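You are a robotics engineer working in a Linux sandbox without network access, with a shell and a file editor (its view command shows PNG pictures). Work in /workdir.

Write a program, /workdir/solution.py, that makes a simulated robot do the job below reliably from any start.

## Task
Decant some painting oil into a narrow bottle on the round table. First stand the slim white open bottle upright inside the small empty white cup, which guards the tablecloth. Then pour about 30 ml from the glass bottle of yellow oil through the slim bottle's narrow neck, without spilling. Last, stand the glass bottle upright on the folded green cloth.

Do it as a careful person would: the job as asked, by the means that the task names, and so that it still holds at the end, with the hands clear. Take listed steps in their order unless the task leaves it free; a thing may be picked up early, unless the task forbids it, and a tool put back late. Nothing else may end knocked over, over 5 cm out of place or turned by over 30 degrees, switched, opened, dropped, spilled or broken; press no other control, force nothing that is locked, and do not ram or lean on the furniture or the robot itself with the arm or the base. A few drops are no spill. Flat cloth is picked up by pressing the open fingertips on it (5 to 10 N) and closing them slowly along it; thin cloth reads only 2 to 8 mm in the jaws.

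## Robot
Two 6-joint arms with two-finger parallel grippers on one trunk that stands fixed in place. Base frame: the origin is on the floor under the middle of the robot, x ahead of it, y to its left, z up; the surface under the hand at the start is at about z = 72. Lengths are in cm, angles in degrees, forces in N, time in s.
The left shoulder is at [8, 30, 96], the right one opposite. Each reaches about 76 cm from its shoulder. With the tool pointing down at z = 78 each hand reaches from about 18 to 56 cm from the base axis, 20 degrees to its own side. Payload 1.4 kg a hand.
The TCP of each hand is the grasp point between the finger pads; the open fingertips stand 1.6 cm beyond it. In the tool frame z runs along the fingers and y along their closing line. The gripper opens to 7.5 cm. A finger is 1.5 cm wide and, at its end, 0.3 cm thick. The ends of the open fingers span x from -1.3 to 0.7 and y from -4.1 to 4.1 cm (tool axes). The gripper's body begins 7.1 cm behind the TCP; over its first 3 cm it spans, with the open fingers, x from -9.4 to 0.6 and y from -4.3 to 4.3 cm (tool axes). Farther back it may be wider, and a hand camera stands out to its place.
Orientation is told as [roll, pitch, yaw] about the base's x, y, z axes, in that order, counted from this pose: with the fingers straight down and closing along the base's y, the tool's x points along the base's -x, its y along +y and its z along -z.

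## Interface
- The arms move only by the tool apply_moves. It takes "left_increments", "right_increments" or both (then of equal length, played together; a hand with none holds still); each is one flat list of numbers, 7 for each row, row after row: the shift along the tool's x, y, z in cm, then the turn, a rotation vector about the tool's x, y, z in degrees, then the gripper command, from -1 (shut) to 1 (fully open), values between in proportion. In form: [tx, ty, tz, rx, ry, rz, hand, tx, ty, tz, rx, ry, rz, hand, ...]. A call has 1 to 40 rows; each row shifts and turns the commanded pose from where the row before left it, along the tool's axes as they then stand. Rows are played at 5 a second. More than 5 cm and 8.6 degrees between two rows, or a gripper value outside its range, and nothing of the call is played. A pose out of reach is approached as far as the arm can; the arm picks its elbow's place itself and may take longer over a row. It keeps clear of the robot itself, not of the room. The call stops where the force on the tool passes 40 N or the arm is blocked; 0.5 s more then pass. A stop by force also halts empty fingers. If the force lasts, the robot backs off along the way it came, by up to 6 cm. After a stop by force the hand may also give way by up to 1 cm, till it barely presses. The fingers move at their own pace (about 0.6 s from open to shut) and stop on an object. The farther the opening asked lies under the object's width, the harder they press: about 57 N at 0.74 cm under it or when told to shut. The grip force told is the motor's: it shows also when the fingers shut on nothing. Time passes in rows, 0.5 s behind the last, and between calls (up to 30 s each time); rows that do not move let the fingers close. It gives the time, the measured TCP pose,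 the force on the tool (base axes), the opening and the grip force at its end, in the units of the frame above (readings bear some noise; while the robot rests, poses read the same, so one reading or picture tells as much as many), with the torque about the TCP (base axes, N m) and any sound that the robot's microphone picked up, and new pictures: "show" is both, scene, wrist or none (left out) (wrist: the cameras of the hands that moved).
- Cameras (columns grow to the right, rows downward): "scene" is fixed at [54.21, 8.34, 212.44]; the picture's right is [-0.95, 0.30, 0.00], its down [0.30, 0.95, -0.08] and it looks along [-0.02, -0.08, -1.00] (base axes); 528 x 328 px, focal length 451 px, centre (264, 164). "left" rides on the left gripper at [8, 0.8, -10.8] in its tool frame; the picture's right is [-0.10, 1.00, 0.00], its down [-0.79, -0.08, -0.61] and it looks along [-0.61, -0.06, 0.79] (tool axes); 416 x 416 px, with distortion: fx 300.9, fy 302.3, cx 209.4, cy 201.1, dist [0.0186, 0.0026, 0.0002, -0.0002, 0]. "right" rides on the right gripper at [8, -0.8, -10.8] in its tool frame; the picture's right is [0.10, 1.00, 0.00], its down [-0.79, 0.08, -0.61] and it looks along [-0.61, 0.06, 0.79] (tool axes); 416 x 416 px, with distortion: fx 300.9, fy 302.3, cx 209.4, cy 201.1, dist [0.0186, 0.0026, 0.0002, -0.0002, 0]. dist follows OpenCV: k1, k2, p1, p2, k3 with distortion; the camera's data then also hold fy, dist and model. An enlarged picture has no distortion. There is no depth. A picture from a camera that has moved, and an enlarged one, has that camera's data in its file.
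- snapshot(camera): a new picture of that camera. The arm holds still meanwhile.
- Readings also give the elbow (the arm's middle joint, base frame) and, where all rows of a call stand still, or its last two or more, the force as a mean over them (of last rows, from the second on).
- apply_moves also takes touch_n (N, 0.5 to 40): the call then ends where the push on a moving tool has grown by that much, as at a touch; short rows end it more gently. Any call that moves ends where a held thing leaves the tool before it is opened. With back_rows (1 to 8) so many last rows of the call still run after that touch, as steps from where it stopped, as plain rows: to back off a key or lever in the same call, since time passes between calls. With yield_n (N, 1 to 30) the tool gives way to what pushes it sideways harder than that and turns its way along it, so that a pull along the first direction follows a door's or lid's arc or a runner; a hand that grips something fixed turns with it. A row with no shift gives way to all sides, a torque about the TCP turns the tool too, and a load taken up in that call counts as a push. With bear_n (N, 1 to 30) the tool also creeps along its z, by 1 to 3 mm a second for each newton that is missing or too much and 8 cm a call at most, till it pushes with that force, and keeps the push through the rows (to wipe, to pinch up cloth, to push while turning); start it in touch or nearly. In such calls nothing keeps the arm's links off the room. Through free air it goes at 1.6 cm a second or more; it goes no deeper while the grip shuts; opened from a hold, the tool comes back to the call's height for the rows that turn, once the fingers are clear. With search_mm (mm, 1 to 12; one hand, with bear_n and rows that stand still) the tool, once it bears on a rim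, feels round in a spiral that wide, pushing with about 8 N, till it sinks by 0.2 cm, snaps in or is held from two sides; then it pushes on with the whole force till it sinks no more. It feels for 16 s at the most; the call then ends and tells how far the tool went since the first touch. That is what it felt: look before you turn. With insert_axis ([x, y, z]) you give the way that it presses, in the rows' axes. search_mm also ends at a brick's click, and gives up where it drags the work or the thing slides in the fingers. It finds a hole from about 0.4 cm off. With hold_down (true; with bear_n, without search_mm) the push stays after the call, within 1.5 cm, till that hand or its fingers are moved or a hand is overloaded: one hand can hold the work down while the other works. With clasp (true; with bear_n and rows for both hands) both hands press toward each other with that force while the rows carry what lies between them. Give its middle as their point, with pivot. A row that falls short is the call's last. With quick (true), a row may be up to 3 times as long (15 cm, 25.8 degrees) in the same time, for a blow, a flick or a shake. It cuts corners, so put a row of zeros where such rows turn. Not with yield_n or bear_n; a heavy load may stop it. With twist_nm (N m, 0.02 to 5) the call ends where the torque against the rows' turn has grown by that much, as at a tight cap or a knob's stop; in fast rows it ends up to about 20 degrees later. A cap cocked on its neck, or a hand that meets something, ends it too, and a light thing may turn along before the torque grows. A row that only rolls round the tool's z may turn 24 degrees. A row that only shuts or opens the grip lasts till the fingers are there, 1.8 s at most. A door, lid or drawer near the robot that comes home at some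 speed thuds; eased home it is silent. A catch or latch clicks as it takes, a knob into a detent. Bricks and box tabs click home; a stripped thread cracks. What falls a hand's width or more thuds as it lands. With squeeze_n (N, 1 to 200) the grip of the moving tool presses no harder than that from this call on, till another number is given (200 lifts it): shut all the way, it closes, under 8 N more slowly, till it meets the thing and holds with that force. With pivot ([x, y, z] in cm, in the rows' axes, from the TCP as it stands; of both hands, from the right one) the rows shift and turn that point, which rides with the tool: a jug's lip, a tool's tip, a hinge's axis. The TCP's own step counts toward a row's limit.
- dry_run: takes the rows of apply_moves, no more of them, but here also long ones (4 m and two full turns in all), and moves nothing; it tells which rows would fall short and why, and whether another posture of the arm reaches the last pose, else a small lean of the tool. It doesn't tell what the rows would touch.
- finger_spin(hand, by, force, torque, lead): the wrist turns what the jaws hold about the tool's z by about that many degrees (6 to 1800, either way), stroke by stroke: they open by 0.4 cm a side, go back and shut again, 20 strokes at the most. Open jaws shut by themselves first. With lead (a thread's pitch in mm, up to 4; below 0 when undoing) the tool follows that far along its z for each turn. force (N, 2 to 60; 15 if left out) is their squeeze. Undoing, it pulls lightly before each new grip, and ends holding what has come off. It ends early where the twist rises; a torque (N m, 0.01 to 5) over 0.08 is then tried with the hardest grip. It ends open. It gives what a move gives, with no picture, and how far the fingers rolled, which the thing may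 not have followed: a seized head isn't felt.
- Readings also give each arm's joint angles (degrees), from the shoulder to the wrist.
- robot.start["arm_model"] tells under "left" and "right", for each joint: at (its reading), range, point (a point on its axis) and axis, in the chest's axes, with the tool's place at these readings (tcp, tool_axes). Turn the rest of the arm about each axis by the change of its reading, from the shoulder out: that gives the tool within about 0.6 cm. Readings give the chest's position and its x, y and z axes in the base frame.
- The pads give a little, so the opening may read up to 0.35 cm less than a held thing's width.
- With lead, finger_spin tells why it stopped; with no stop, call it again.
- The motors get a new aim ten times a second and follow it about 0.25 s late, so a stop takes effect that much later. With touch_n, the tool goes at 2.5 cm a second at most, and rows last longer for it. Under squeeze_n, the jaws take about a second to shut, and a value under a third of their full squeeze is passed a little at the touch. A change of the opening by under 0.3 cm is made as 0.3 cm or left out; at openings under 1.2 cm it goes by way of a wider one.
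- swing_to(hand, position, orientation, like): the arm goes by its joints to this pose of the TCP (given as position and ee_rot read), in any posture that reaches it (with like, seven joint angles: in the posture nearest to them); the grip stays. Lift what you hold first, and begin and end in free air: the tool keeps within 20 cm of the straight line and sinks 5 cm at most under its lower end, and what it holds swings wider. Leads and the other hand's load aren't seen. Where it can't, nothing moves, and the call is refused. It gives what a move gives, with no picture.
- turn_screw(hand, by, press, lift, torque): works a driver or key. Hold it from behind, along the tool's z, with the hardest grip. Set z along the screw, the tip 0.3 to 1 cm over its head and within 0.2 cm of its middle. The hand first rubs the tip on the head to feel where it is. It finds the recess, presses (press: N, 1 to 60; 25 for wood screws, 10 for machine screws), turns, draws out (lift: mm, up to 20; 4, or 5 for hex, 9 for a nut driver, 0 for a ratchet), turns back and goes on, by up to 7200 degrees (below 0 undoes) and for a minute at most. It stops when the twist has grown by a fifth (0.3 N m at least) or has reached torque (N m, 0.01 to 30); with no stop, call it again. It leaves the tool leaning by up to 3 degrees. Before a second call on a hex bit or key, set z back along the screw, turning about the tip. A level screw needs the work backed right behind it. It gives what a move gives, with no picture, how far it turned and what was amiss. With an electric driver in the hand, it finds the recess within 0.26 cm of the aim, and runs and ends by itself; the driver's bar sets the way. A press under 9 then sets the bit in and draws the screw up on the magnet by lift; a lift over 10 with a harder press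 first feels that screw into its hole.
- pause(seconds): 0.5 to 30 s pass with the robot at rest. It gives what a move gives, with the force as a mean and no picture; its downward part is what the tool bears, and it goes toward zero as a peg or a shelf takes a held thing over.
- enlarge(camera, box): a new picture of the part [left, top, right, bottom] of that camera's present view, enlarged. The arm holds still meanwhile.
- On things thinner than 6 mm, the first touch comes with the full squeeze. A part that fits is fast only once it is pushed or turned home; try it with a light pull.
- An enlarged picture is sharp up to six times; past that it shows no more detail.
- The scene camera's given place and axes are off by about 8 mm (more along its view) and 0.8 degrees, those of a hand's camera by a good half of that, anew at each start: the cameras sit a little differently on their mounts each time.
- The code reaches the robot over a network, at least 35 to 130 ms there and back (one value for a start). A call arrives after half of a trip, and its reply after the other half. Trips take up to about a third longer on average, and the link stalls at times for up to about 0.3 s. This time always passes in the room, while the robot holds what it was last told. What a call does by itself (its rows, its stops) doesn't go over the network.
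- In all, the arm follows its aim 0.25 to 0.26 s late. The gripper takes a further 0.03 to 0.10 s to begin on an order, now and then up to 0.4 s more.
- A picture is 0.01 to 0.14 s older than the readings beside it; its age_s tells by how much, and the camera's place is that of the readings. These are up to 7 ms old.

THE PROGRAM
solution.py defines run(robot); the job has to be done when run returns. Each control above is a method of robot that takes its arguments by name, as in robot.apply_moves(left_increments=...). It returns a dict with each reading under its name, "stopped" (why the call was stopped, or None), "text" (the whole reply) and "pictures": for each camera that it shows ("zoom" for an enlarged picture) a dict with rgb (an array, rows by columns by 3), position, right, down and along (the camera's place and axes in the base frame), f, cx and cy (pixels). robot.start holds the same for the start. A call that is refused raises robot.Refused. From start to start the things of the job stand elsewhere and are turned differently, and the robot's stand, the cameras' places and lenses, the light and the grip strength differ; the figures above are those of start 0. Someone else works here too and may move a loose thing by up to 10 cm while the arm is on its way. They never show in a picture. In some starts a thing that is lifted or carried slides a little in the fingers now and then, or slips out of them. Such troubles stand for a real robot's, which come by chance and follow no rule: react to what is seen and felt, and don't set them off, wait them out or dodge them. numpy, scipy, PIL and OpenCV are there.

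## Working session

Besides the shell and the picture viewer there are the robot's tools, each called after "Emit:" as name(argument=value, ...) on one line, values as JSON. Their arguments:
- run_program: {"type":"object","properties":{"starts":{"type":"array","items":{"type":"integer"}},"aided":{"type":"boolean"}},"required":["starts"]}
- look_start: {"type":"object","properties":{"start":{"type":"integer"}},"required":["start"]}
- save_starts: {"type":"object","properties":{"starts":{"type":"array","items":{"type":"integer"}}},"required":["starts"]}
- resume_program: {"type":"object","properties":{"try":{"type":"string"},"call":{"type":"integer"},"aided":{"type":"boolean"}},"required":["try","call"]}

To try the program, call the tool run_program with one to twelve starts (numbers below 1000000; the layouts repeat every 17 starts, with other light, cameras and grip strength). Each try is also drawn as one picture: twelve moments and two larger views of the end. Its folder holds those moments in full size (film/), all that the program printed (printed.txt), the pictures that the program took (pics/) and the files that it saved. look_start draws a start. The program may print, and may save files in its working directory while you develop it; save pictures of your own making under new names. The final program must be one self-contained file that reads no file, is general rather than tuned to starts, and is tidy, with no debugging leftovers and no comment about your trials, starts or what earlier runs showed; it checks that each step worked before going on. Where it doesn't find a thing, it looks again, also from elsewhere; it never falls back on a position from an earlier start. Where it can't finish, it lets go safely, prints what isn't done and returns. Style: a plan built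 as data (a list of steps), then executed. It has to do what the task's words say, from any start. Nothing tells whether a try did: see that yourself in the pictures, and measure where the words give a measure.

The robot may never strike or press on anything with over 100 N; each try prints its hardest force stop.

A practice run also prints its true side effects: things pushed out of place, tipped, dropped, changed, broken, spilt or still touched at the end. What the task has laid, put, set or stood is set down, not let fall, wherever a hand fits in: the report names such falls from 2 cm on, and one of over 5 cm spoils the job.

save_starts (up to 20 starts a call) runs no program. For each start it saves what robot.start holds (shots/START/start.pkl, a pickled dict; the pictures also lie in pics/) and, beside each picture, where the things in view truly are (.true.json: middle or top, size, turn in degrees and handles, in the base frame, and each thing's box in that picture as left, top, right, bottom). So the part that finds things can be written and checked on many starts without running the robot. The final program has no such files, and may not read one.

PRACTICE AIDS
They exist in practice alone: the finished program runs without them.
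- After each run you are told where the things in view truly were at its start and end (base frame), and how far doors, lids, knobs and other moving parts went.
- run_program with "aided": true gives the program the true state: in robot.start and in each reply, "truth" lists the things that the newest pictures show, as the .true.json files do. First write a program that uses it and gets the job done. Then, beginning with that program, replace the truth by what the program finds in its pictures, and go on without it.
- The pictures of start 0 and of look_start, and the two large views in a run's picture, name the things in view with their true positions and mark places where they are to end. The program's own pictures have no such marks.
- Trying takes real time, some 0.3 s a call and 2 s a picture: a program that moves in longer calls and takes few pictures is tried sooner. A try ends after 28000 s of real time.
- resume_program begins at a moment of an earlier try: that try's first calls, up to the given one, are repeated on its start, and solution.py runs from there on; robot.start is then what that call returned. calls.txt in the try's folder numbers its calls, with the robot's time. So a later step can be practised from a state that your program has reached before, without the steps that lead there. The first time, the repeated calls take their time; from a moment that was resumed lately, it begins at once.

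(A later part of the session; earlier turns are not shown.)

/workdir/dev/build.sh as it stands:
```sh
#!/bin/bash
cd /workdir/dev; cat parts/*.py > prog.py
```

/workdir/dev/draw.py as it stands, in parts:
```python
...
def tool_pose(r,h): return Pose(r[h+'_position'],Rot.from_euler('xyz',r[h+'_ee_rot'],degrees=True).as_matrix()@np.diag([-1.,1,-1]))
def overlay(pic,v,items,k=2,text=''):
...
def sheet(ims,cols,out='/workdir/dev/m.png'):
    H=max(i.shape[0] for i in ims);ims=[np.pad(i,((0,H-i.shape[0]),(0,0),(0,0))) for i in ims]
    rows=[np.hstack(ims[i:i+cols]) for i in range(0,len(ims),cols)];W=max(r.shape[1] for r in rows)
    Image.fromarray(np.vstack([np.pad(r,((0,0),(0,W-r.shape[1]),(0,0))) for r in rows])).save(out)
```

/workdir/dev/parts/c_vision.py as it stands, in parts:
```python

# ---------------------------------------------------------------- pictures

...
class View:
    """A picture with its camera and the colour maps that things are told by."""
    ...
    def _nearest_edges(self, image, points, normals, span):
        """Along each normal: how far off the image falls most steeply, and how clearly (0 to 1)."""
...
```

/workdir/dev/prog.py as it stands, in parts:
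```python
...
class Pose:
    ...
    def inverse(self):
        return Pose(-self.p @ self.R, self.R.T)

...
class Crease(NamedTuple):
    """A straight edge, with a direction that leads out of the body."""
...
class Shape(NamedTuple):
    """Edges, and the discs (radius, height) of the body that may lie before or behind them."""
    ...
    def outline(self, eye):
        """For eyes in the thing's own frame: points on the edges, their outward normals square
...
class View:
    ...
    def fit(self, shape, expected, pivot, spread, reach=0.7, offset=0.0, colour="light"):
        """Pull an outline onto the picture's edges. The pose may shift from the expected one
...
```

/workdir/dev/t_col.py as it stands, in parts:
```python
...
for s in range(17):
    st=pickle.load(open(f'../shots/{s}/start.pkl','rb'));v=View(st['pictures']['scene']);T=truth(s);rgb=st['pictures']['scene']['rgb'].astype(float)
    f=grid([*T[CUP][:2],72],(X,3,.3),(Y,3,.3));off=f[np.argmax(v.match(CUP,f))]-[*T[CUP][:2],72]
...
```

```bash
cd /workdir/dev; ./build.sh; cat > t_fing.py <<'EOF'
import pickle
from draw import *
np.set_printoptions(suppress=True,linewidth=200,precision=2)
S=[pickle.load(open(f'../shots/{s}/start.pkl','rb')) for s in range(17)]
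# mean silhouette, with picture of the mean 'dark' map
ims=[]
for h in('left','right'):
    M=np.median([View(st['pictures'][h]).maps['dark'] for st in S],0)
    st=S[0];v=View(st['pictures'][h]);tp=tool_pose(st,h)
    pic={'rgb':np.repeat((255*(1-M)).astype(np.uint8)[...,None],3,2)}
    pts=np.array([(x,s*y,z) for s in(1,-1) for x,y,z in[(0.7,3.75,1.6),(0.7,4.05,1.6),(-1.3,3.75,1.6),(-1.3,3.75,0),(0.7,3.75,0),(0.7,3.75,-2),(-5,3.75,-2.3),(-3,3.75,-0.2)]])
    ims.append(overlay(pic,v,[(pts,tp,(255,0,0))],2))
sheet(ims,2)
EOF
python t_fing.py
```

```text
(no output)
```

View /workdir/dev/m.png

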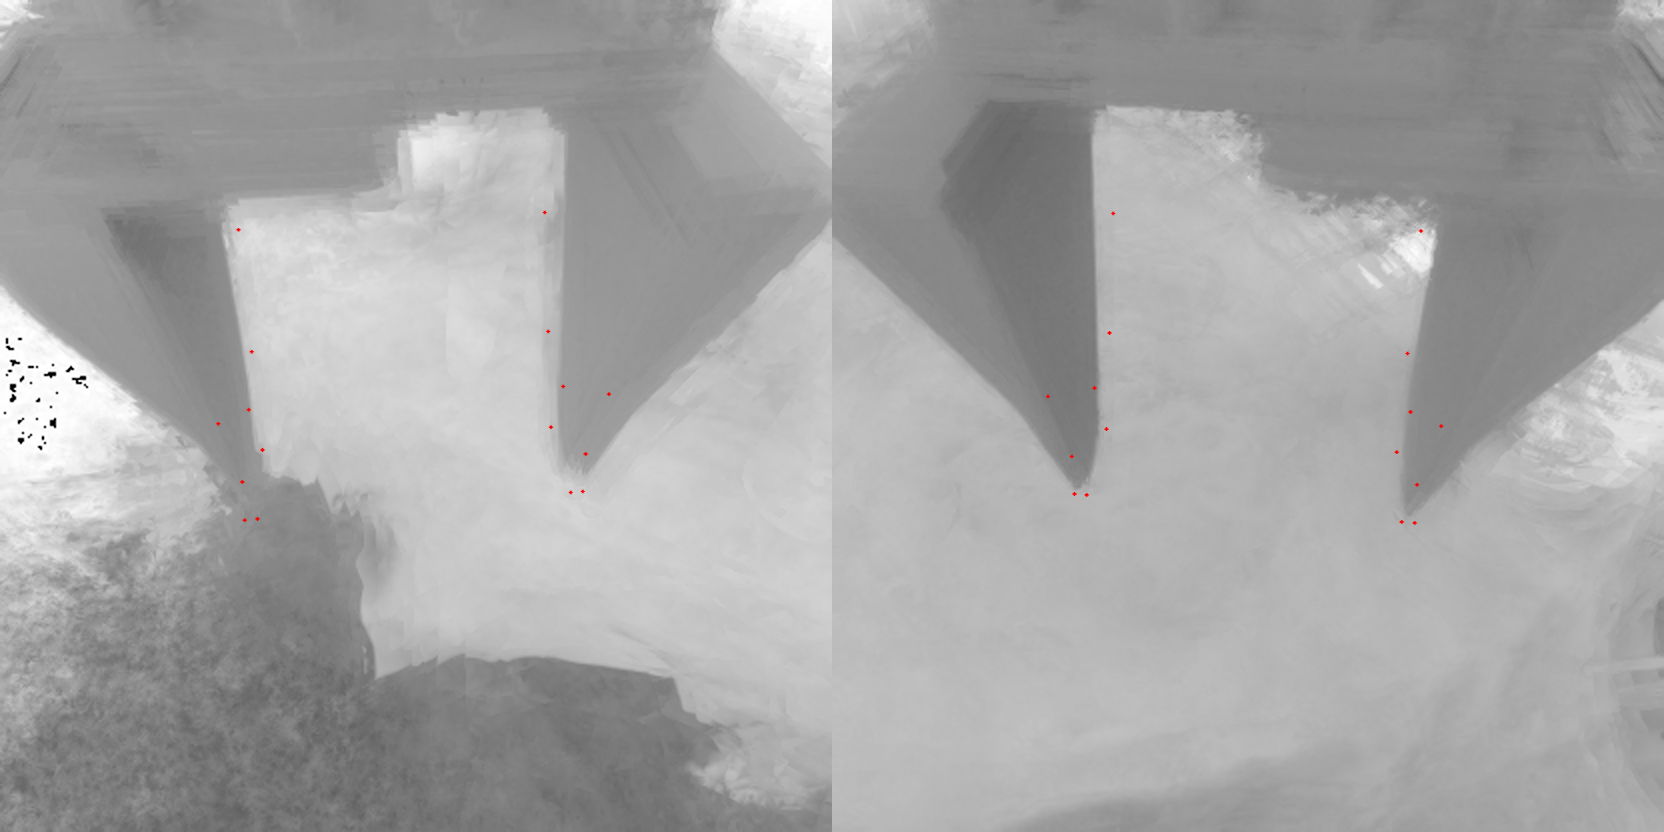

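```bash
cd /workdir/dev; cat > t_fing.py <<'EOF'
import pickle
from draw import *
np.set_printoptions(suppress=True,linewidth=200,precision=2)
def fingers(q):
    return Shape(tuple(e for s in(1,-1) for e in(
        Crease((0.7,s*q[0],0.0),(0.7,s*q[1],-3.5),(0,s,0)),
        Crease((-1.3,s*q[2],0.6),(-4.7,s*q[3],-2.0),(0,-s,0)))))
q=np.array([4.4,5.7,3.9,4.2])
S=[pickle.load(open(f'../shots/{s}/start.pkl','rb')) for s in range(17)]
V=[(st,h,View(st['pictures'][h]),tool_pose(st,h)) for st in S for h in('left','right')]
def run(q):
    D=[];ims=[];T=[]
    for st,h,v,tp in V:
        f=v.fit(fingers(q),tp,tp.p,(0.3,0.3,0.3,0.3),0.8,colour='dark');T.append(np.r_[(f.place-tp.p)@tp.R,f.quality])
        P,N,L=(a[0] for a in fingers(q).outline((f.seen.inverse()@v.eye)[None]))
        g,w=v._nearest_edges(v.maps['dark'],f.seen@P,N@f.seen.R.T,0.2);D.append(np.where(w>0.5,g,np.nan))
        ims.append(overlay(st['pictures'][h],v,[(fingers(q),f.seen,(255,0,0))],1.0,'%.2f'%f.quality))
    T=np.array(T);M=np.nanmedian(D,0).reshape(4,12);M=(M[:2]+M[2:])/2
    print(q,T[0::2].mean(0),T[1::2].mean(0),T.std(0),T[:,3].min());print(M)
    return np.r_[T.mean(0)[[0,2]]*2,M.ravel()],ims
for it in range(2):
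    r,_=run(q);J=np.array([(run(q+d)[0]-r)/0.1 for d in np.eye(4)*0.1]).T
    q=q-np.linalg.lstsq(J,r,rcond=None)[0]
print('final');r,ims=run(q)
sheet(ims[:12],4)
EOF
python t_fing.py | tail -4
```

```text
final
[4.09 5.25 3.75 4.09] [-0.07 -0.01  0.04  0.98] [ 0.08 -0.02 -0.12  0.97] [0.35 0.27 0.32 0.02] 0.9153086712809521
[[ 0.06  0.02 -0.   -0.04 -0.05 -0.05 -0.03 -0.01  0.01  0.02  0.03  0.05]
 [-0.01  0.01  0.01  0.01  0.01  0.    0.   -0.   -0.01 -0.02 -0.02 -0.02]]
```

View /workdir/dev/m.png

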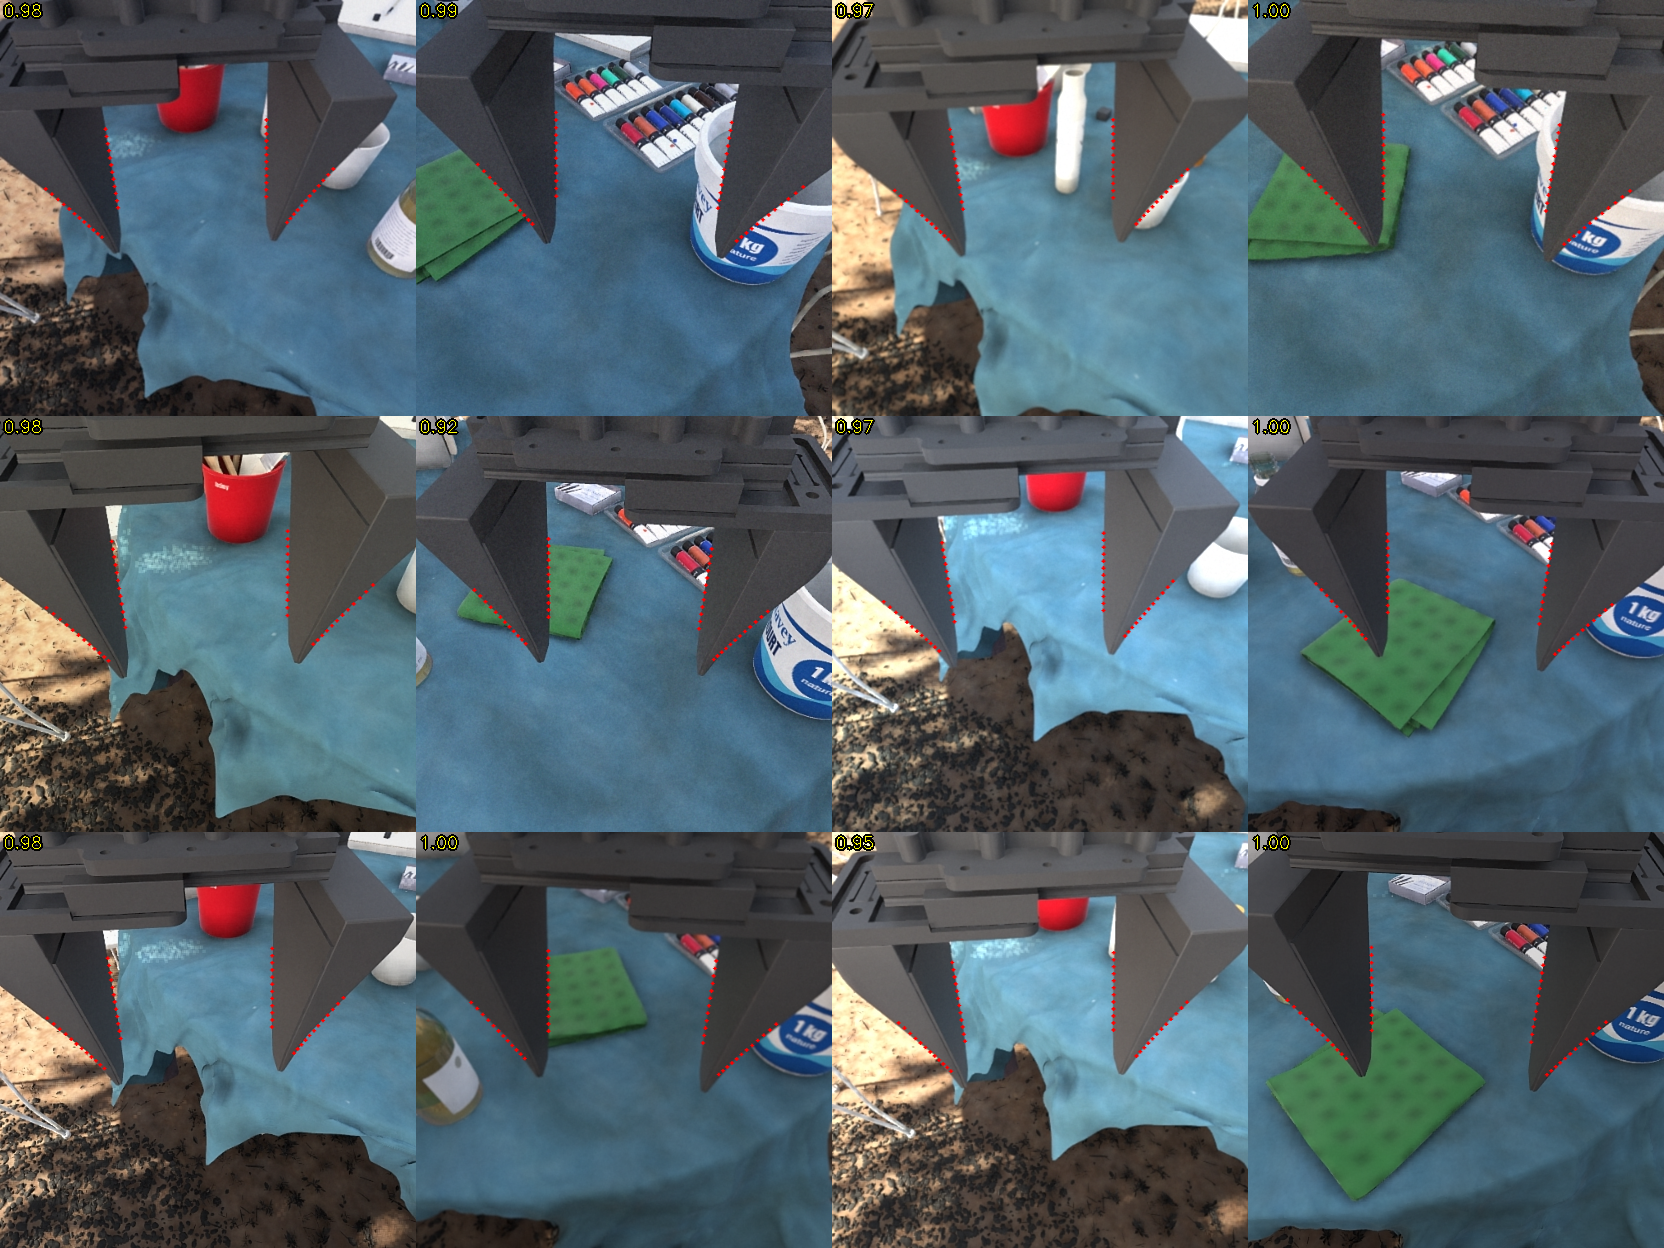

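```bash
cd /workdir/dev; cat >> parts/b_things.py <<'EOF'
FINGERS = Shape(tuple(edge for s in (1, -1) for edge in (
    Crease((0.7, 4.09 * s, 0.0), (0.7, 5.25 * s, -3.5), (0, s, 0)),
    Crease((-1.3, 3.75 * s, 0.6), (-4.7, 4.09 * s, -2.0), (0, -s, 0)))))
EOF
./build.sh; ls ../runs; grep -v TRUE ../runs/010*/printed.txt | cut -c1-200 | tail -52; ls ../runs/010*/pics | grep png | tr '\n' ' '; cat mont.py
```

```text
002_start0
003_start15
004_start10
005_start15
006_start14
007_start14
008_start15
009_start15
010_start15
011_start0
011_start1
011_start17
011_start18
011_start2
011_start3
011_start4
011_start5
011_start6
011_start7
011_start8
011_start9
012_start7
10 open l t 22.2 err [ 0.24 -0.2   1.08] F [0.5, -0.2, 0.0] q [-23.  46.  94. -20.  -0.  -0.] dq [-0.1 -1.  -0.1 -0.2 -0.1 -0. ] op 7.51 
11  l t 23.8 err [-0.11 -0.06 -0.05] q [-23.  26. 119. -26.  -0.   0.] dq [-0.1 -0.1  0.   0.2  0.  -0.1] op 7.51
12  l t 25.9 err [0.09 0.14 0.18] q [-23.   8. 107.  20.  -0.   0.] dq [ 0.2 -0.3  0.1 -0.2 -0.1  0.3] op 7.51
13  l t 30.2 err [-0.13 -0.01 -0.12] q [  1.  45.  69.  49. -44.  66.] dq [-0.1 -0.1  0.2  0.   0.4 -0.3] op 7.51
14  r t 32.0 err [-0.11  0.    0.09] q [ 9. 24. 76. 80.  0. -1.] dq [-0.1  0.1 -0.2  0.5  0.4 -0.2] op 7.51
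15  r t 37.3 err [ 0.3  -0.11  0.09] q [ 8. 59. 59. 65. 48. 85.] dq [-0.2 -0.1 -0.1 -0.7 -0.1 -0. ] op 7.51
16  r t 38.8 err [ 0.13 -0.21 -0.08] q [10. 65. 65. 51. 48. 89.] dq [-0.2  0.2 -0.4  0.3 -0.2 -0.2] op 7.51
17  r t 40.8 err [-0.25  0.04 -0.16] q [ 18.  66.  68.  38.  47. 101.] dq [ 0.1 -0.2  0.8 -0.5  0.   0.2] op 7.51
18 grip r t 42.8 err [0.23 0.04 0.89] F [-1.6, -0.1, 2.3] q [ 18.  66.  69.  38.  48. 101.] dq [-0.1 -0.9  0.   0.2  0.5 -0.1] op 5.74 
[ 0.74 -0.   -0.67] [ 0.2   0.33 -0.24]
19 lift r t 45.4 err [ 0.05  0.06 -0.17] q [ 18.  58.  67.  47.  47. 101.] dq [ 0.   0.2  0.  -0.5 -0.  -0.2] op 5.74
14.415955616245483 145 20
20  r t 49.2 err [-0.17 -0.09 -0.36] q [ 22.  46.  83.   3.   8. 112.] dq [ 0.  -0.   0.7 -0.4 -0.2  0.1] op 5.74
21  r t 51.7 err [0.17 0.02 0.59] q [ 25.  60.  65.  -1.  -2. 103.] dq [ 0.  -0.4  0.2 -0.8 -0.2  0.2] op 5.74
[-0.25 -0.17  1.55]
22 62 r t 52.9 err [ 0.13 -0.11 -0.31] q [ 25.  59.  67.  -4.  -3. 102.] dq [-0.2  0.5 -0.1 -0.5  0.2  0.1] op 5.74
   lip err [ 0.09 -0.01  0.82] 62
24 68 r t 54.8 err [ 0.01 -0.12 -0.43] q [25. 58. 69. -8. -6. 98.] dq [-0.1  0.4  0.4 -0.7 -0.1  0.2] op 5.74
   lip err [0.13 0.04 0.76] 68
26 74 r t 56.6 err [ 0.07 -0.06 -0.21] q [ 26.  57.  71. -12.  -9.  93.] dq [-0.1  0.3 -0.2 -0.1  0.2  0.2] op 5.74
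   lip err [-0.05 -0.11  0.28] 74
28 77 r t 58.1 err [-0.07 -0.1  -0.61] q [ 26.  56.  73. -15. -11.  91.] dq [-0.1  0.4  0.3 -0.4  0.1  0. ] op 5.74
   lip err [-0.03  0.17  0.57] 77
30 78 r t 59.4 err [ 0.05 -0.15 -0.54] q [ 26.  56.  73. -15. -11.  90.] dq [-0.1  0.5  0.2 -0.6  0.1 -0.1] op 5.74
   lip err [-0.13  0.16  0.23] 78
32 79 r t 60.7 err [ 0.   -0.25 -0.41] q [ 26.  55.  73. -16. -12.  90.] dq [-0.2  0.2  0.4 -0.3  0.2 -0.1] op 5.74
   lip err [-0.02  0.07 -0.07] 79
34 80 r t 62.0 err [ 0.06 -0.15 -0.29] q [ 27.  55.  74. -17. -12.  89.] dq [-0.2  0.3 -0.1  0.1  0.4 -0.1] op 5.74
   lip err [-0.11 -0.02 -0.15] 80
36 81 r t 63.3 err [-0.03 -0.21 -0.5 ] q [ 27.  55.  74. -18. -12.  88.] dq [-0.1  0.3  0.5 -0.5 -0.1 -0. ] op 5.74
   lip err [ 0.07 -0.05  0.19] 81
38 82 r t 64.6 err [ 0.1  -0.08 -0.26] q [ 27.  55.  75. -19. -13.  87.] dq [-0.1  0.4 -0.2 -0.2  0.2 -0.2] op 5.74
   lip err [-0.11 -0.02 -0.16] 82
40 83 r t 65.9 err [ 0.12 -0.14 -0.32] q [ 27.  55.  75. -20. -13.  86.] dq [-0.2  0.5 -0.1 -0.4  0.3 -0.2] op 5.74
   lip err [-0.12 -0.02  0.06] 83
43 84 r t 67.2 err [ 0.04 -0.2  -0.47] q [ 27.  55.  76. -21. -14.  86.] dq [-0.2  0.4  0.3 -0.5  0.1  0. ] op 5.74
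   lip err [-0.04  0.06  0.17] 84
45 85 r t 68.5 err [ 0.09 -0.17 -0.25] q [ 27.  55.  76. -22. -14.  85.] dq [-0.2  0.3  0.1 -0.4  0.3 -0.1] op 5.74
   lip err [-0.03 -0.01 -0.09] 85
47 85 r t 69.8 err [ 0.05 -0.2  -0.28] q [ 27.  55.  76. -22. -14.  85.] dq [-0.1  0.2  0.3 -0.5 -0.1 -0.2] op 5.74
   lip err [-0.05  0.06  0.03] 86
49 85 r t 71.1 err [ 0.07 -0.15 -0.16] q [ 27.  54.  76. -22. -14.  85.] dq [-0.2  0.2  0.2 -0.5  0.2  0. ] op 5.74
   lip err [ 0.07 -0.11 -0.09] 85
51 85 r t 72.4 err [0.07 0.01 0.03] q [ 27.  55.  76. -22. -14.  85.] dq [-0.   0.1 -0.1 -0.2  0.1  0. ] op 5.74
   lip err [-0.03 -0.11 -0.38] 86
53 78 r t 74.3 err [0.08 0.11 0.61] q [ 26.  55.  74. -16. -11.  90.] dq [ 0.1 -0.3  0.1 -0.7 -0.1 -0.2] op 5.74
   lip err [ 0.1  -0.21 -0.8 ] 79
55 65 r t 76.8 err [0.04 0.21 0.55] q [ 25.  58.  69.  -6.  -5. 100.] dq [ 0.2 -0.4  0.6 -1.5 -0.3  0.1] op 5.74
   lip err [ 0.32 -0.26 -0.52] 66
57  r t 79.1 err [-0.    0.01 -0.08] q [ 22.  46.  83.   3.   8. 112.] dq [ 0.  -0.1  0.7 -1.2 -0.2 -0. ] op 5.71
58  r t 82.8 err [0.18 0.13 0.05] q [ 18.  58.  67.  47.  47. 101.] dq [ 0.1  0.2 -0.4 -0.2 -0.1  0.2] op 5.71
60  l t 86.3 err [-0.08 -0.1  -0.05] q [-23.  14. 118.  11. -20.  25.] dq [-0.1 -0.   0.2 -0.2 -0.1 -0. ] op 7.51
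000_left.png 000_right.png 000_scene.png 003_left.png 009_left.png 009_scene.png 011_left.png 014_left.png 014_scene.png 016_left.png 019_right.png 019_scene.png 020_right.png 021_right.png 022_right.png 024_right.png 024_scene.png 025_right.png 025_scene.png 026_right.png 026_scene.png 027_right.png 028_zoom.png 029_right.png 030_zoom.png 031_right.png 032_zoom.png 033_right.png 035_zoom.png 036_right.png 037_zoom.png 038_right.png 039_zoom.png 040_right.png 041_zoom.png 042_right.png 044_zoom.png 045_right.png 046_zoom.png 047_right.png 048_zoom.png 049_zoom.png 050_right.png 051_zoom.png 052_right.png 054_zoom.png 055_right.png 056_zoom.png 057_right.png 058_zoom.png 059_right.png 060_zoom.png 061_right.png 063_zoom.png 064_right.png 065_zoom.png 067_right.png 067_scene.png 068_scene.png 069_left.png 070_zoom.png import sys,numpy as np,cv2
from PIL import Image
def mont(files,out,cols=3,H=416,flip=True):
    ims=[]
    for f in files:
        im=np.array(Image.open(f).convert('RGB')) if isinstance(f,str) else f
        if flip and im.shape[0]==im.shape[1]: im=im[::-1,::-1]
        im=cv2.resize(np.ascontiguousarray(im),(int(im.shape[1]*H/im.shape[0]),H),interpolation=cv2.INTER_CUBIC if H>im.shape[0] else cv2.INTER_AREA)
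        if isinstance(f,str): cv2.putText(im,f.split('/')[-1][:-4],(3,14),0,0.5,(255,255,0),1)
        ims.append(im)
    rows=[np.hstack(ims[i:i+cols]) for i in range(0,len(ims),cols)]
    W=max(r.shape[1] for r in rows)
    Image.fromarray(np.vstack([np.pad(r,((0,0),(0,W-r.shape[1]),(0,0))) for r in rows])).save(out)
if __name__=='__main__':
    d=sys.argv[1];mont([f'{d}/pics/{n}.png' for n in sys.argv[4:]],'/workdir/dev/m.png',int(sys.argv[2]),int(sys.argv[3]))
```

```bash
cd /workdir/dev; python mont.py ../runs/010_start15 4 416 028_zoom 030_zoom 035_zoom 044_zoom 056_zoom 063_zoom 065_zoom 016_left 029_right 047_right 061_right 022_right
```

```text
(no output)
```

View /workdir/dev/m.png

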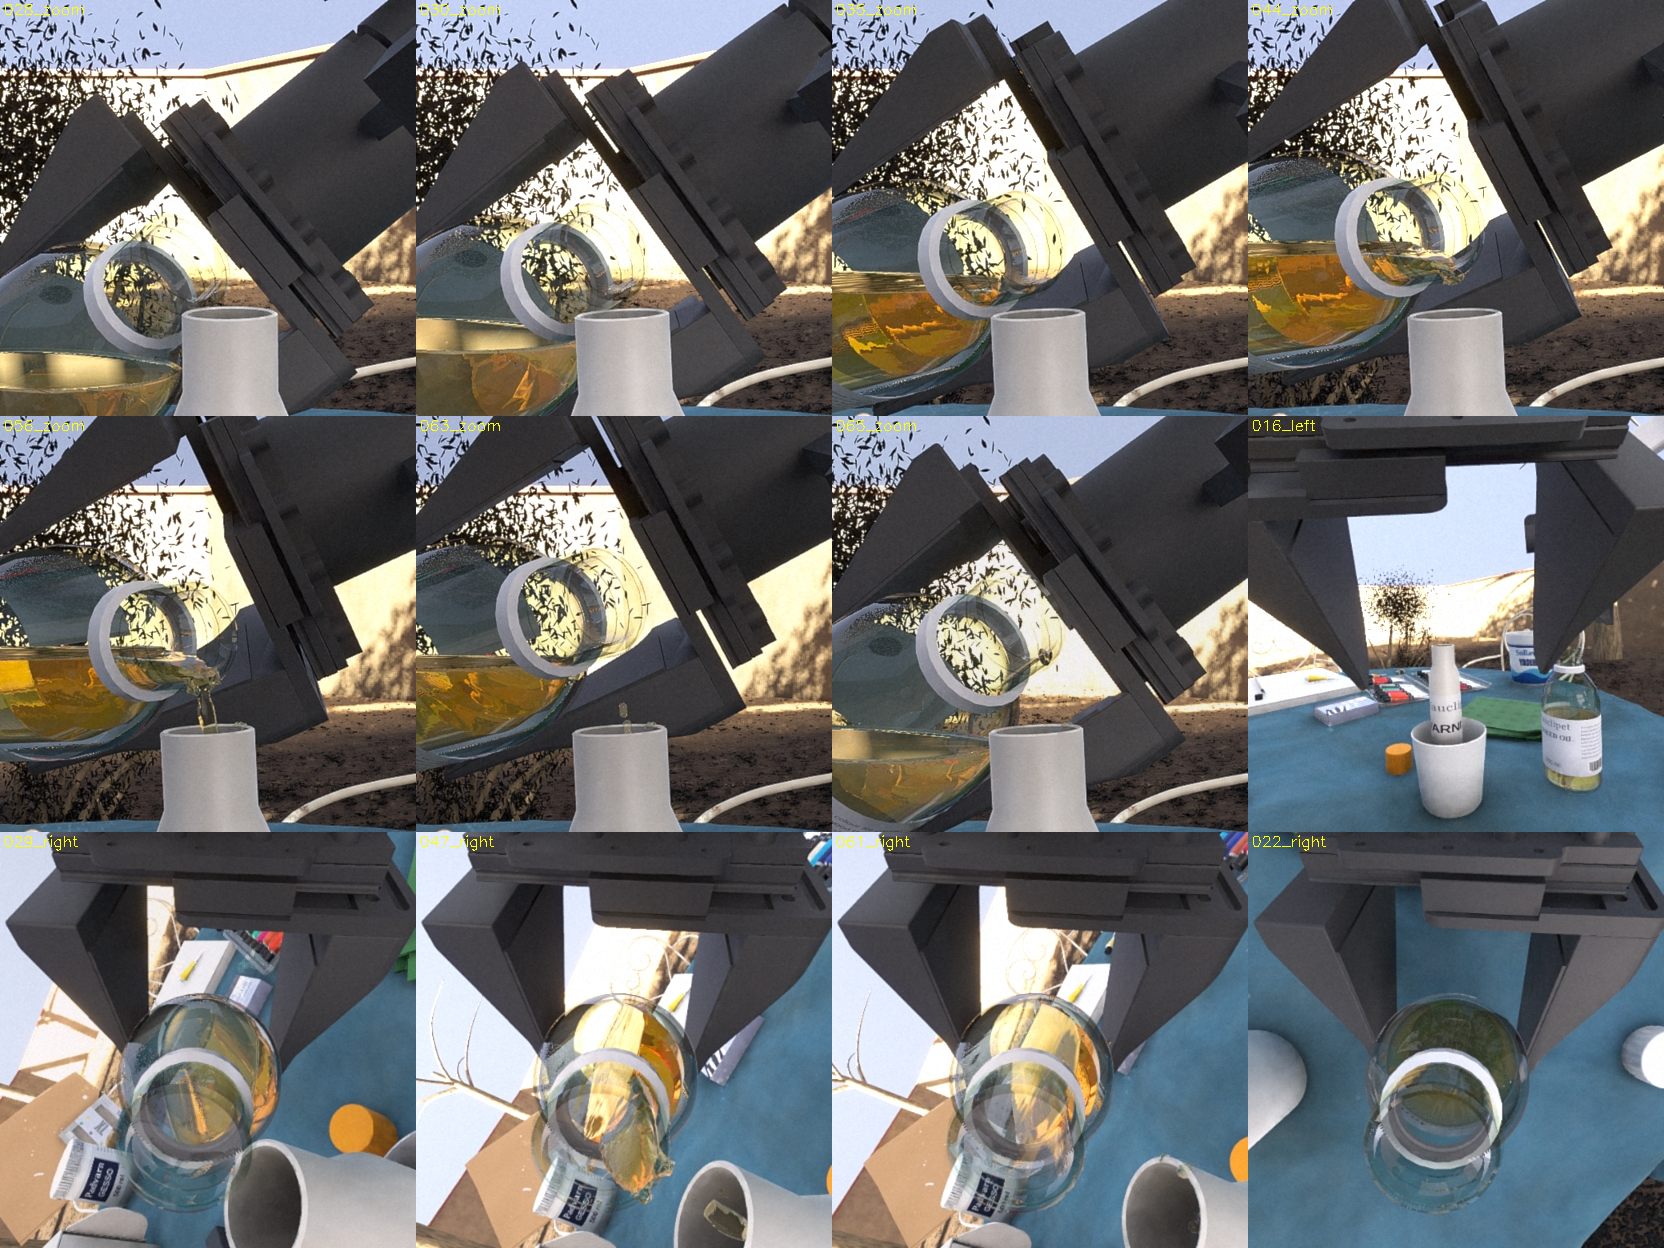

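```bash
cd /workdir/dev; python - <<'EOF'
import pickle,glob,re,collections
C=collections.Counter()
for f in sorted(glob.glob('../runs/*/log.pkl')):
    for r in pickle.load(open(f,'rb')):
        for l in r.get('text','').split('\n'):
            C[re.sub(r'-?\d+\.?\d*','#',l)[:230]]+=1
        if r.get('stopped'): C['STOP '+re.sub(r'-?\d+\.?\d*','#',r['stopped'])]+=1
for k,v in C.most_common(): print(v,k)
L=pickle.load(open('../runs/010_start15/log.pkl','rb'))
print([k for k in L[5]]);print(L[0]['arm_model']['left']['range'],L[0]['arm_model']['right']['range'])
import numpy as np
for s in range(17):
    st=pickle.load(open(f'../shots/{s}/start.pkl','rb'));print(st['chest position'],np.abs(np.array(st['chest axes'])-np.eye(3)).max(),st['left_position'],end=' | ')
print(L[5]['truth'][:2])
EOF
cat t_scene.py
```

```text
222 clock: #
222 left_position: [#, #, #]
222 left_ee_rot: [#, #, #]
222 left_ft_force: [#, #, #]
222 left_ft_torque: [#, #, #]
222 left_opening: #
222 left_grip_force: #
222 left_joint angles: [#, #, #, #, #, #, #]
222 left_elbow: [#, #, #]
222 right_position: [#, #, #]
222 right_ee_rot: [#, #, #]
222 right_ft_force: [#, #, #]
222 right_ft_torque: [#, #, #]
222 right_opening: #
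222 right_grip_force: #
222 right_joint angles: [#, #, #, #, #, #, #]
222 right_elbow: [#, #, #]
222 chest position: [#, #, #]
222 chest axes: [[#, #, #], [#, #, #], [#, #, #]]
154 right joints allow a turn about the tool's z of: [#, #]
80 # times; it has an f, cx and cy of its own
51 left joints allow a turn about the tool's z of: [#, #]
17 left_mean force: [#, #, #]
17 right_mean force: [#, #, #]
17 taken
15 right hand out of reach, approached as far as the arm can: row # (row #: the arm would meet the other arm; short by # cm and # degrees)
15 stops so far: #
1 stopped in row # (left hand): the force on the tool changed by as much as was asked; the commanded pose now lies on the row's line, as far along as the tool got
1 STOP stopped in row # (left hand): the force on the tool changed by as much as was asked; the commanded pose now lies on the row's line, as far along as the tool got
1 stopped in row # (right hand): the arm was blocked; the commanded pose is now the measured one
1 STOP stopped in row # (right hand): the arm was blocked; the commanded pose is now the measured one
['stopped', 'text', 'clock', 'left_position', 'left_ee_rot', 'left_ft_force', 'left_mean force', 'left_ft_torque', 'left_opening', 'left_grip_force', 'left_joint angles', 'left_elbow', 'right_position', 'right_ee_rot', 'right_ft_force', 'right_mean force', 'right_ft_torque', 'right_opening', 'right_grip_force', 'right_joint angles', 'right_elbow', "left joints allow a turn about the tool's z of", 'chest position', 'chest axes', 'truth', 'pictures', 'tag', 'cmd']
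[[-148.0, 173.0], [-88.0, 118.0], [0.0, 0.0], [2.0, 175.0], [-88.0, 88.0], [2.0, 178.0], [-118.0, 118.0]] [[-148.0, 173.0], [-88.0, 118.0], [0.0, 0.0], [2.0, 175.0], [-88.0, 88.0], [2.0, 178.0], [-118.0, 118.0]]
[0.01, 0.0, 95.99] 0.0 [39.64, 30.09, 88.54] | [-0.01, -0.01, 96.0] 0.0 [40.1, 29.9, 88.94] | [0.0, 0.02, 96.01] 0.0 [39.71, 29.97, 88.52] | [0.01, 0.01, 96.0] 0.0 [39.74, 29.97, 88.45] | [-0.01, -0.01, 96.0] 0.0 [39.33, 30.07, 88.88] | [-0.0, 0.01, 96.01] 0.0 [39.72, 30.24, 88.51] | [-0.0, -0.01, 96.01] 0.0 [39.76, 30.15, 88.54] | [0.02, 0.01, 96.0] 0.0 [39.76, 30.31, 88.55] | [-0.02, 0.0, 96.0] 0.0 [39.72, 30.05, 88.61] | [-0.0, 0.01, 96.01] 0.0 [39.82, 30.04, 88.58] | [0.0, -0.01, 95.99] 0.0 [39.89, 29.91, 88.56] | [0.0, -0.0, 96.0] 0.0 [39.29, 30.29, 89.02] | [0.01, -0.01, 96.0] 0.0 [39.69, 30.32, 88.47] | [-0.02, 0.0, 95.99] 0.0 [39.8, 29.82, 88.59] | [0.01, -0.0, 96.01] 0.0 [39.79, 29.87, 88.49] | [0.01, -0.0, 96.0] 0.0 [39.78, 30.0, 88.6] | [-0.01, -0.02, 96.0] 0.0 [39.78, 30.1, 88.61] | [{'name': 'empty varnish bottle', 'centre': [65.6, 15.2, 79.5], 'size': [3.0, 3.0, 15.0], 'yaw': -127.0, 'tilt': 0, 'foot_top_z': [72.0, 87.0]}, {'name': 'mixing cup', 'top': [61.4, 6.1, 72.4], 'size': [4.1, 4.1], 'yaw': 122.0}]
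import pickle,json,sys,time
from prog import *
np.set_printoptions(suppress=True,linewidth=200,precision=2)
NAMES={SLIM:'empty var',CUP:'mixing',OIL:'linseed',CLOTH:'folded'}
def truth(s):
    d=json.load(open(f'../shots/{s}/pics/000_scene.true.json'));d=d if isinstance(d,list) else d['things']
    return {k:np.array([t['centre'] for t in d if t['name'].startswith(n) and 'centre' in t][0]) for k,n in NAMES.items() if any(t['name'].startswith(n) and 'centre' in t for t in d)}
if __name__=='__main__':
  for s in range(17):
    st=pickle.load(open(f'../shots/{s}/start.pkl','rb'));v=View(st['pictures']['scene']);T=truth(s);o=''
    feet=grid([57,5,TABLE],(X,28,0.4),(Y,32,0.4));t0=time.time()
    for th in(SLIM,CUP,OIL):
        sc=v.match(th,feet);d=np.hypot(*(feet-T[th])[:,:2].T);i=np.argmax(np.where(d<4,sc,-9));j=np.argmax(np.where(d>6,sc,-9))
        o+=' | %.2f %s next %.2f %s'%(sc[i],(feet[i]-T[th])[:2].round(1),sc[j],feet[j][:2].round(0))
    print(s,o,'%.1fs'%(time.time()-t0))
```

```bash
cd /workdir/dev; cat e5.py; cat e6.py; python - <<'EOF'
import pickle
for f in('011_start0','012_start7','010_start15'):
    try:
        L=pickle.load(open(f'../runs/{f}/log.pkl','rb'));print(f,[(i,r.get('tag'),list(r['pictures'])) for i,r in enumerate(L) if r.get('pictures')][:16])
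    except Exception as e: print(e)
EOF
```

```text
from rb import *
def run(robot):
    b=Rc(robot)
    try: main(b)
    finally: b.save()
def main(b):
    oil,slim,cup=[b.P(n) for n in('linseed','empty var','mixing')]
    h='right';c=np.array([*oil[:2],79.5]);a=az(b,h,c)
    el=np.radians(22)
    b.line(h,[36,-28,96],tool(10,20))
    p,R=aim(b,h,c-27*(np.cos(el)*heading(a)-np.sin(el)*UP),c+4*UP)
    b.joint(h,p,R);b.zoom(h,c,100)
    if True:
        p,R=aim(b,h,c-27*heading(a)+4*UP,c+7*UP);b.line(h,p,R);b.zoom(h,c,100);b.zoom(h,c+4.5*UP,45);b.zoom(h,c-5*UP,45)
        h='left';c=np.array([*slim[:2],79.5]);a=az(b,h,c)
        b.line(h,[42,28,98],tool(-5,30))
        p,R=aim(b,h,c-27*heading(a)+10*UP,c+5*UP);b.joint(h,p,R);b.zoom(h,c,100);b.zoom(h,c+5.5*UP,36)
        c=np.array([*cup[:2],76]);a=az(b,h,c)
        p,R=aim(b,h,c-22*heading(a)+12*UP,c+5*UP);b.joint(h,p,R);b.zoom(h,c,75)
        p,R=aim(b,h,c-10*heading(a)+24*UP,c+4*heading(a));b.joint(h,p,R);b.zoom(h,c,75)
from rb import *
import e4
def run(robot):
    b=Rc(robot);h='right';k=b.k[h]
    g,Rg=e4.oil_pick(b);b.quiet=True
    def raw(c,tag,**kw):
        t0=b.last['clock'];p0=b.read(h)[0]
        r=b.path(h,[k.fk(x) for x in c],**kw);p,R=k.fk(c[-1]);pm,Rm=b.read(h)
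        print(tag,'dt %.1f'%(r['clock']-t0),'gap %.2f'%np.linalg.norm(p-pm),'ang %.1f'%np.linalg.norm(logr(Rm.T@R)),'mv %.2f'%np.linalg.norm(pm-p0),(c[-1]-b.qread(h)).round(1),(r['stopped'] or '')[:40])
        return r['stopped']
    def reset(q0):
        if b.last['stopped']:
            p,R=k.fk(b.qread(h)-[0,3,3,7,0,0]);b.last=robot.swing_to(hand=h,position=[float(x) for x in p],orientation=[float(x) for x in ee(R)]);b.cmd[h]=(p,R)
        b.q[h]=b.qread(h);b.joint(h,*k.fk(q0-[0,2,2,2,0,0]),step=3);b.joint(h,*k.fk(q0),step=3)
        if b.last['stopped']: print('stopped in approach')
        return k.ik(*b.cmd[h])[0]
    U=np.array([0,-1,-1,-1,0,0.])
    q0=np.array([10,72,36,2,-5,108.])
    c=reset(q0);raw([c+1.5*U,c+3*U],'a')
    c=reset(q0);raw([c+1.5*U,c+3*U,c+3*U,c+2*U],'b relax')
    c=reset(q0);raw([c+1.5*U,c+3*U,c+3*U,c+3*U,c+3*U,c+2*U],'b2 relax')
    c=reset(q0);raw([c+(1.2+.15*i)*U for i in range(20)]+[c+3*U],'c slow')
    c=reset(q0);raw([c+(1.2+.5*i)*U for i in range(10)]+[c+4.7*U],'d medium')
    for q0,V in((q0,[0,-1,0,-1,0,0]),(q0,[0,-1,-1,0,0,0]),(np.array([10,25,105,-22,-5,108.]),U),(q0,U)):
        c=reset(q0);V=np.array(V);c=c+V;print(q0,V)
        for i in range(7):
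            c=c+.25*V
            if raw([c],i): break
011_start0 [(0, '', ['scene', 'right', 'left']), (3, '', ['zoom'])]
012_start7 [(0, '', ['scene', 'right', 'left']), (3, '', ['zoom']), (5, '', ['zoom']), (6, '', ['zoom']), (7, '', ['zoom']), (10, '', ['zoom']), (11, '', ['zoom']), (13, '', ['zoom']), (15, '', ['zoom'])]
010_start15 [(0, '', ['scene', 'right', 'left']), (3, '', ['left']), (7, 'over', ['scene', 'left']), (9, 'down', ['left']), (11, '', ['scene', 'left']), (13, '', ['left']), (15, '', ['scene', 'right']), (16, '', ['right']), (17, '', ['right']), (18, 'grip', ['right']), (19, 'lift', ['scene', 'right']), (20, '', ['scene', 'right']), (21, '', ['scene', 'right']), (22, '62', ['right']), (23, '62', ['zoom']), (24, '68', ['right'])]
```

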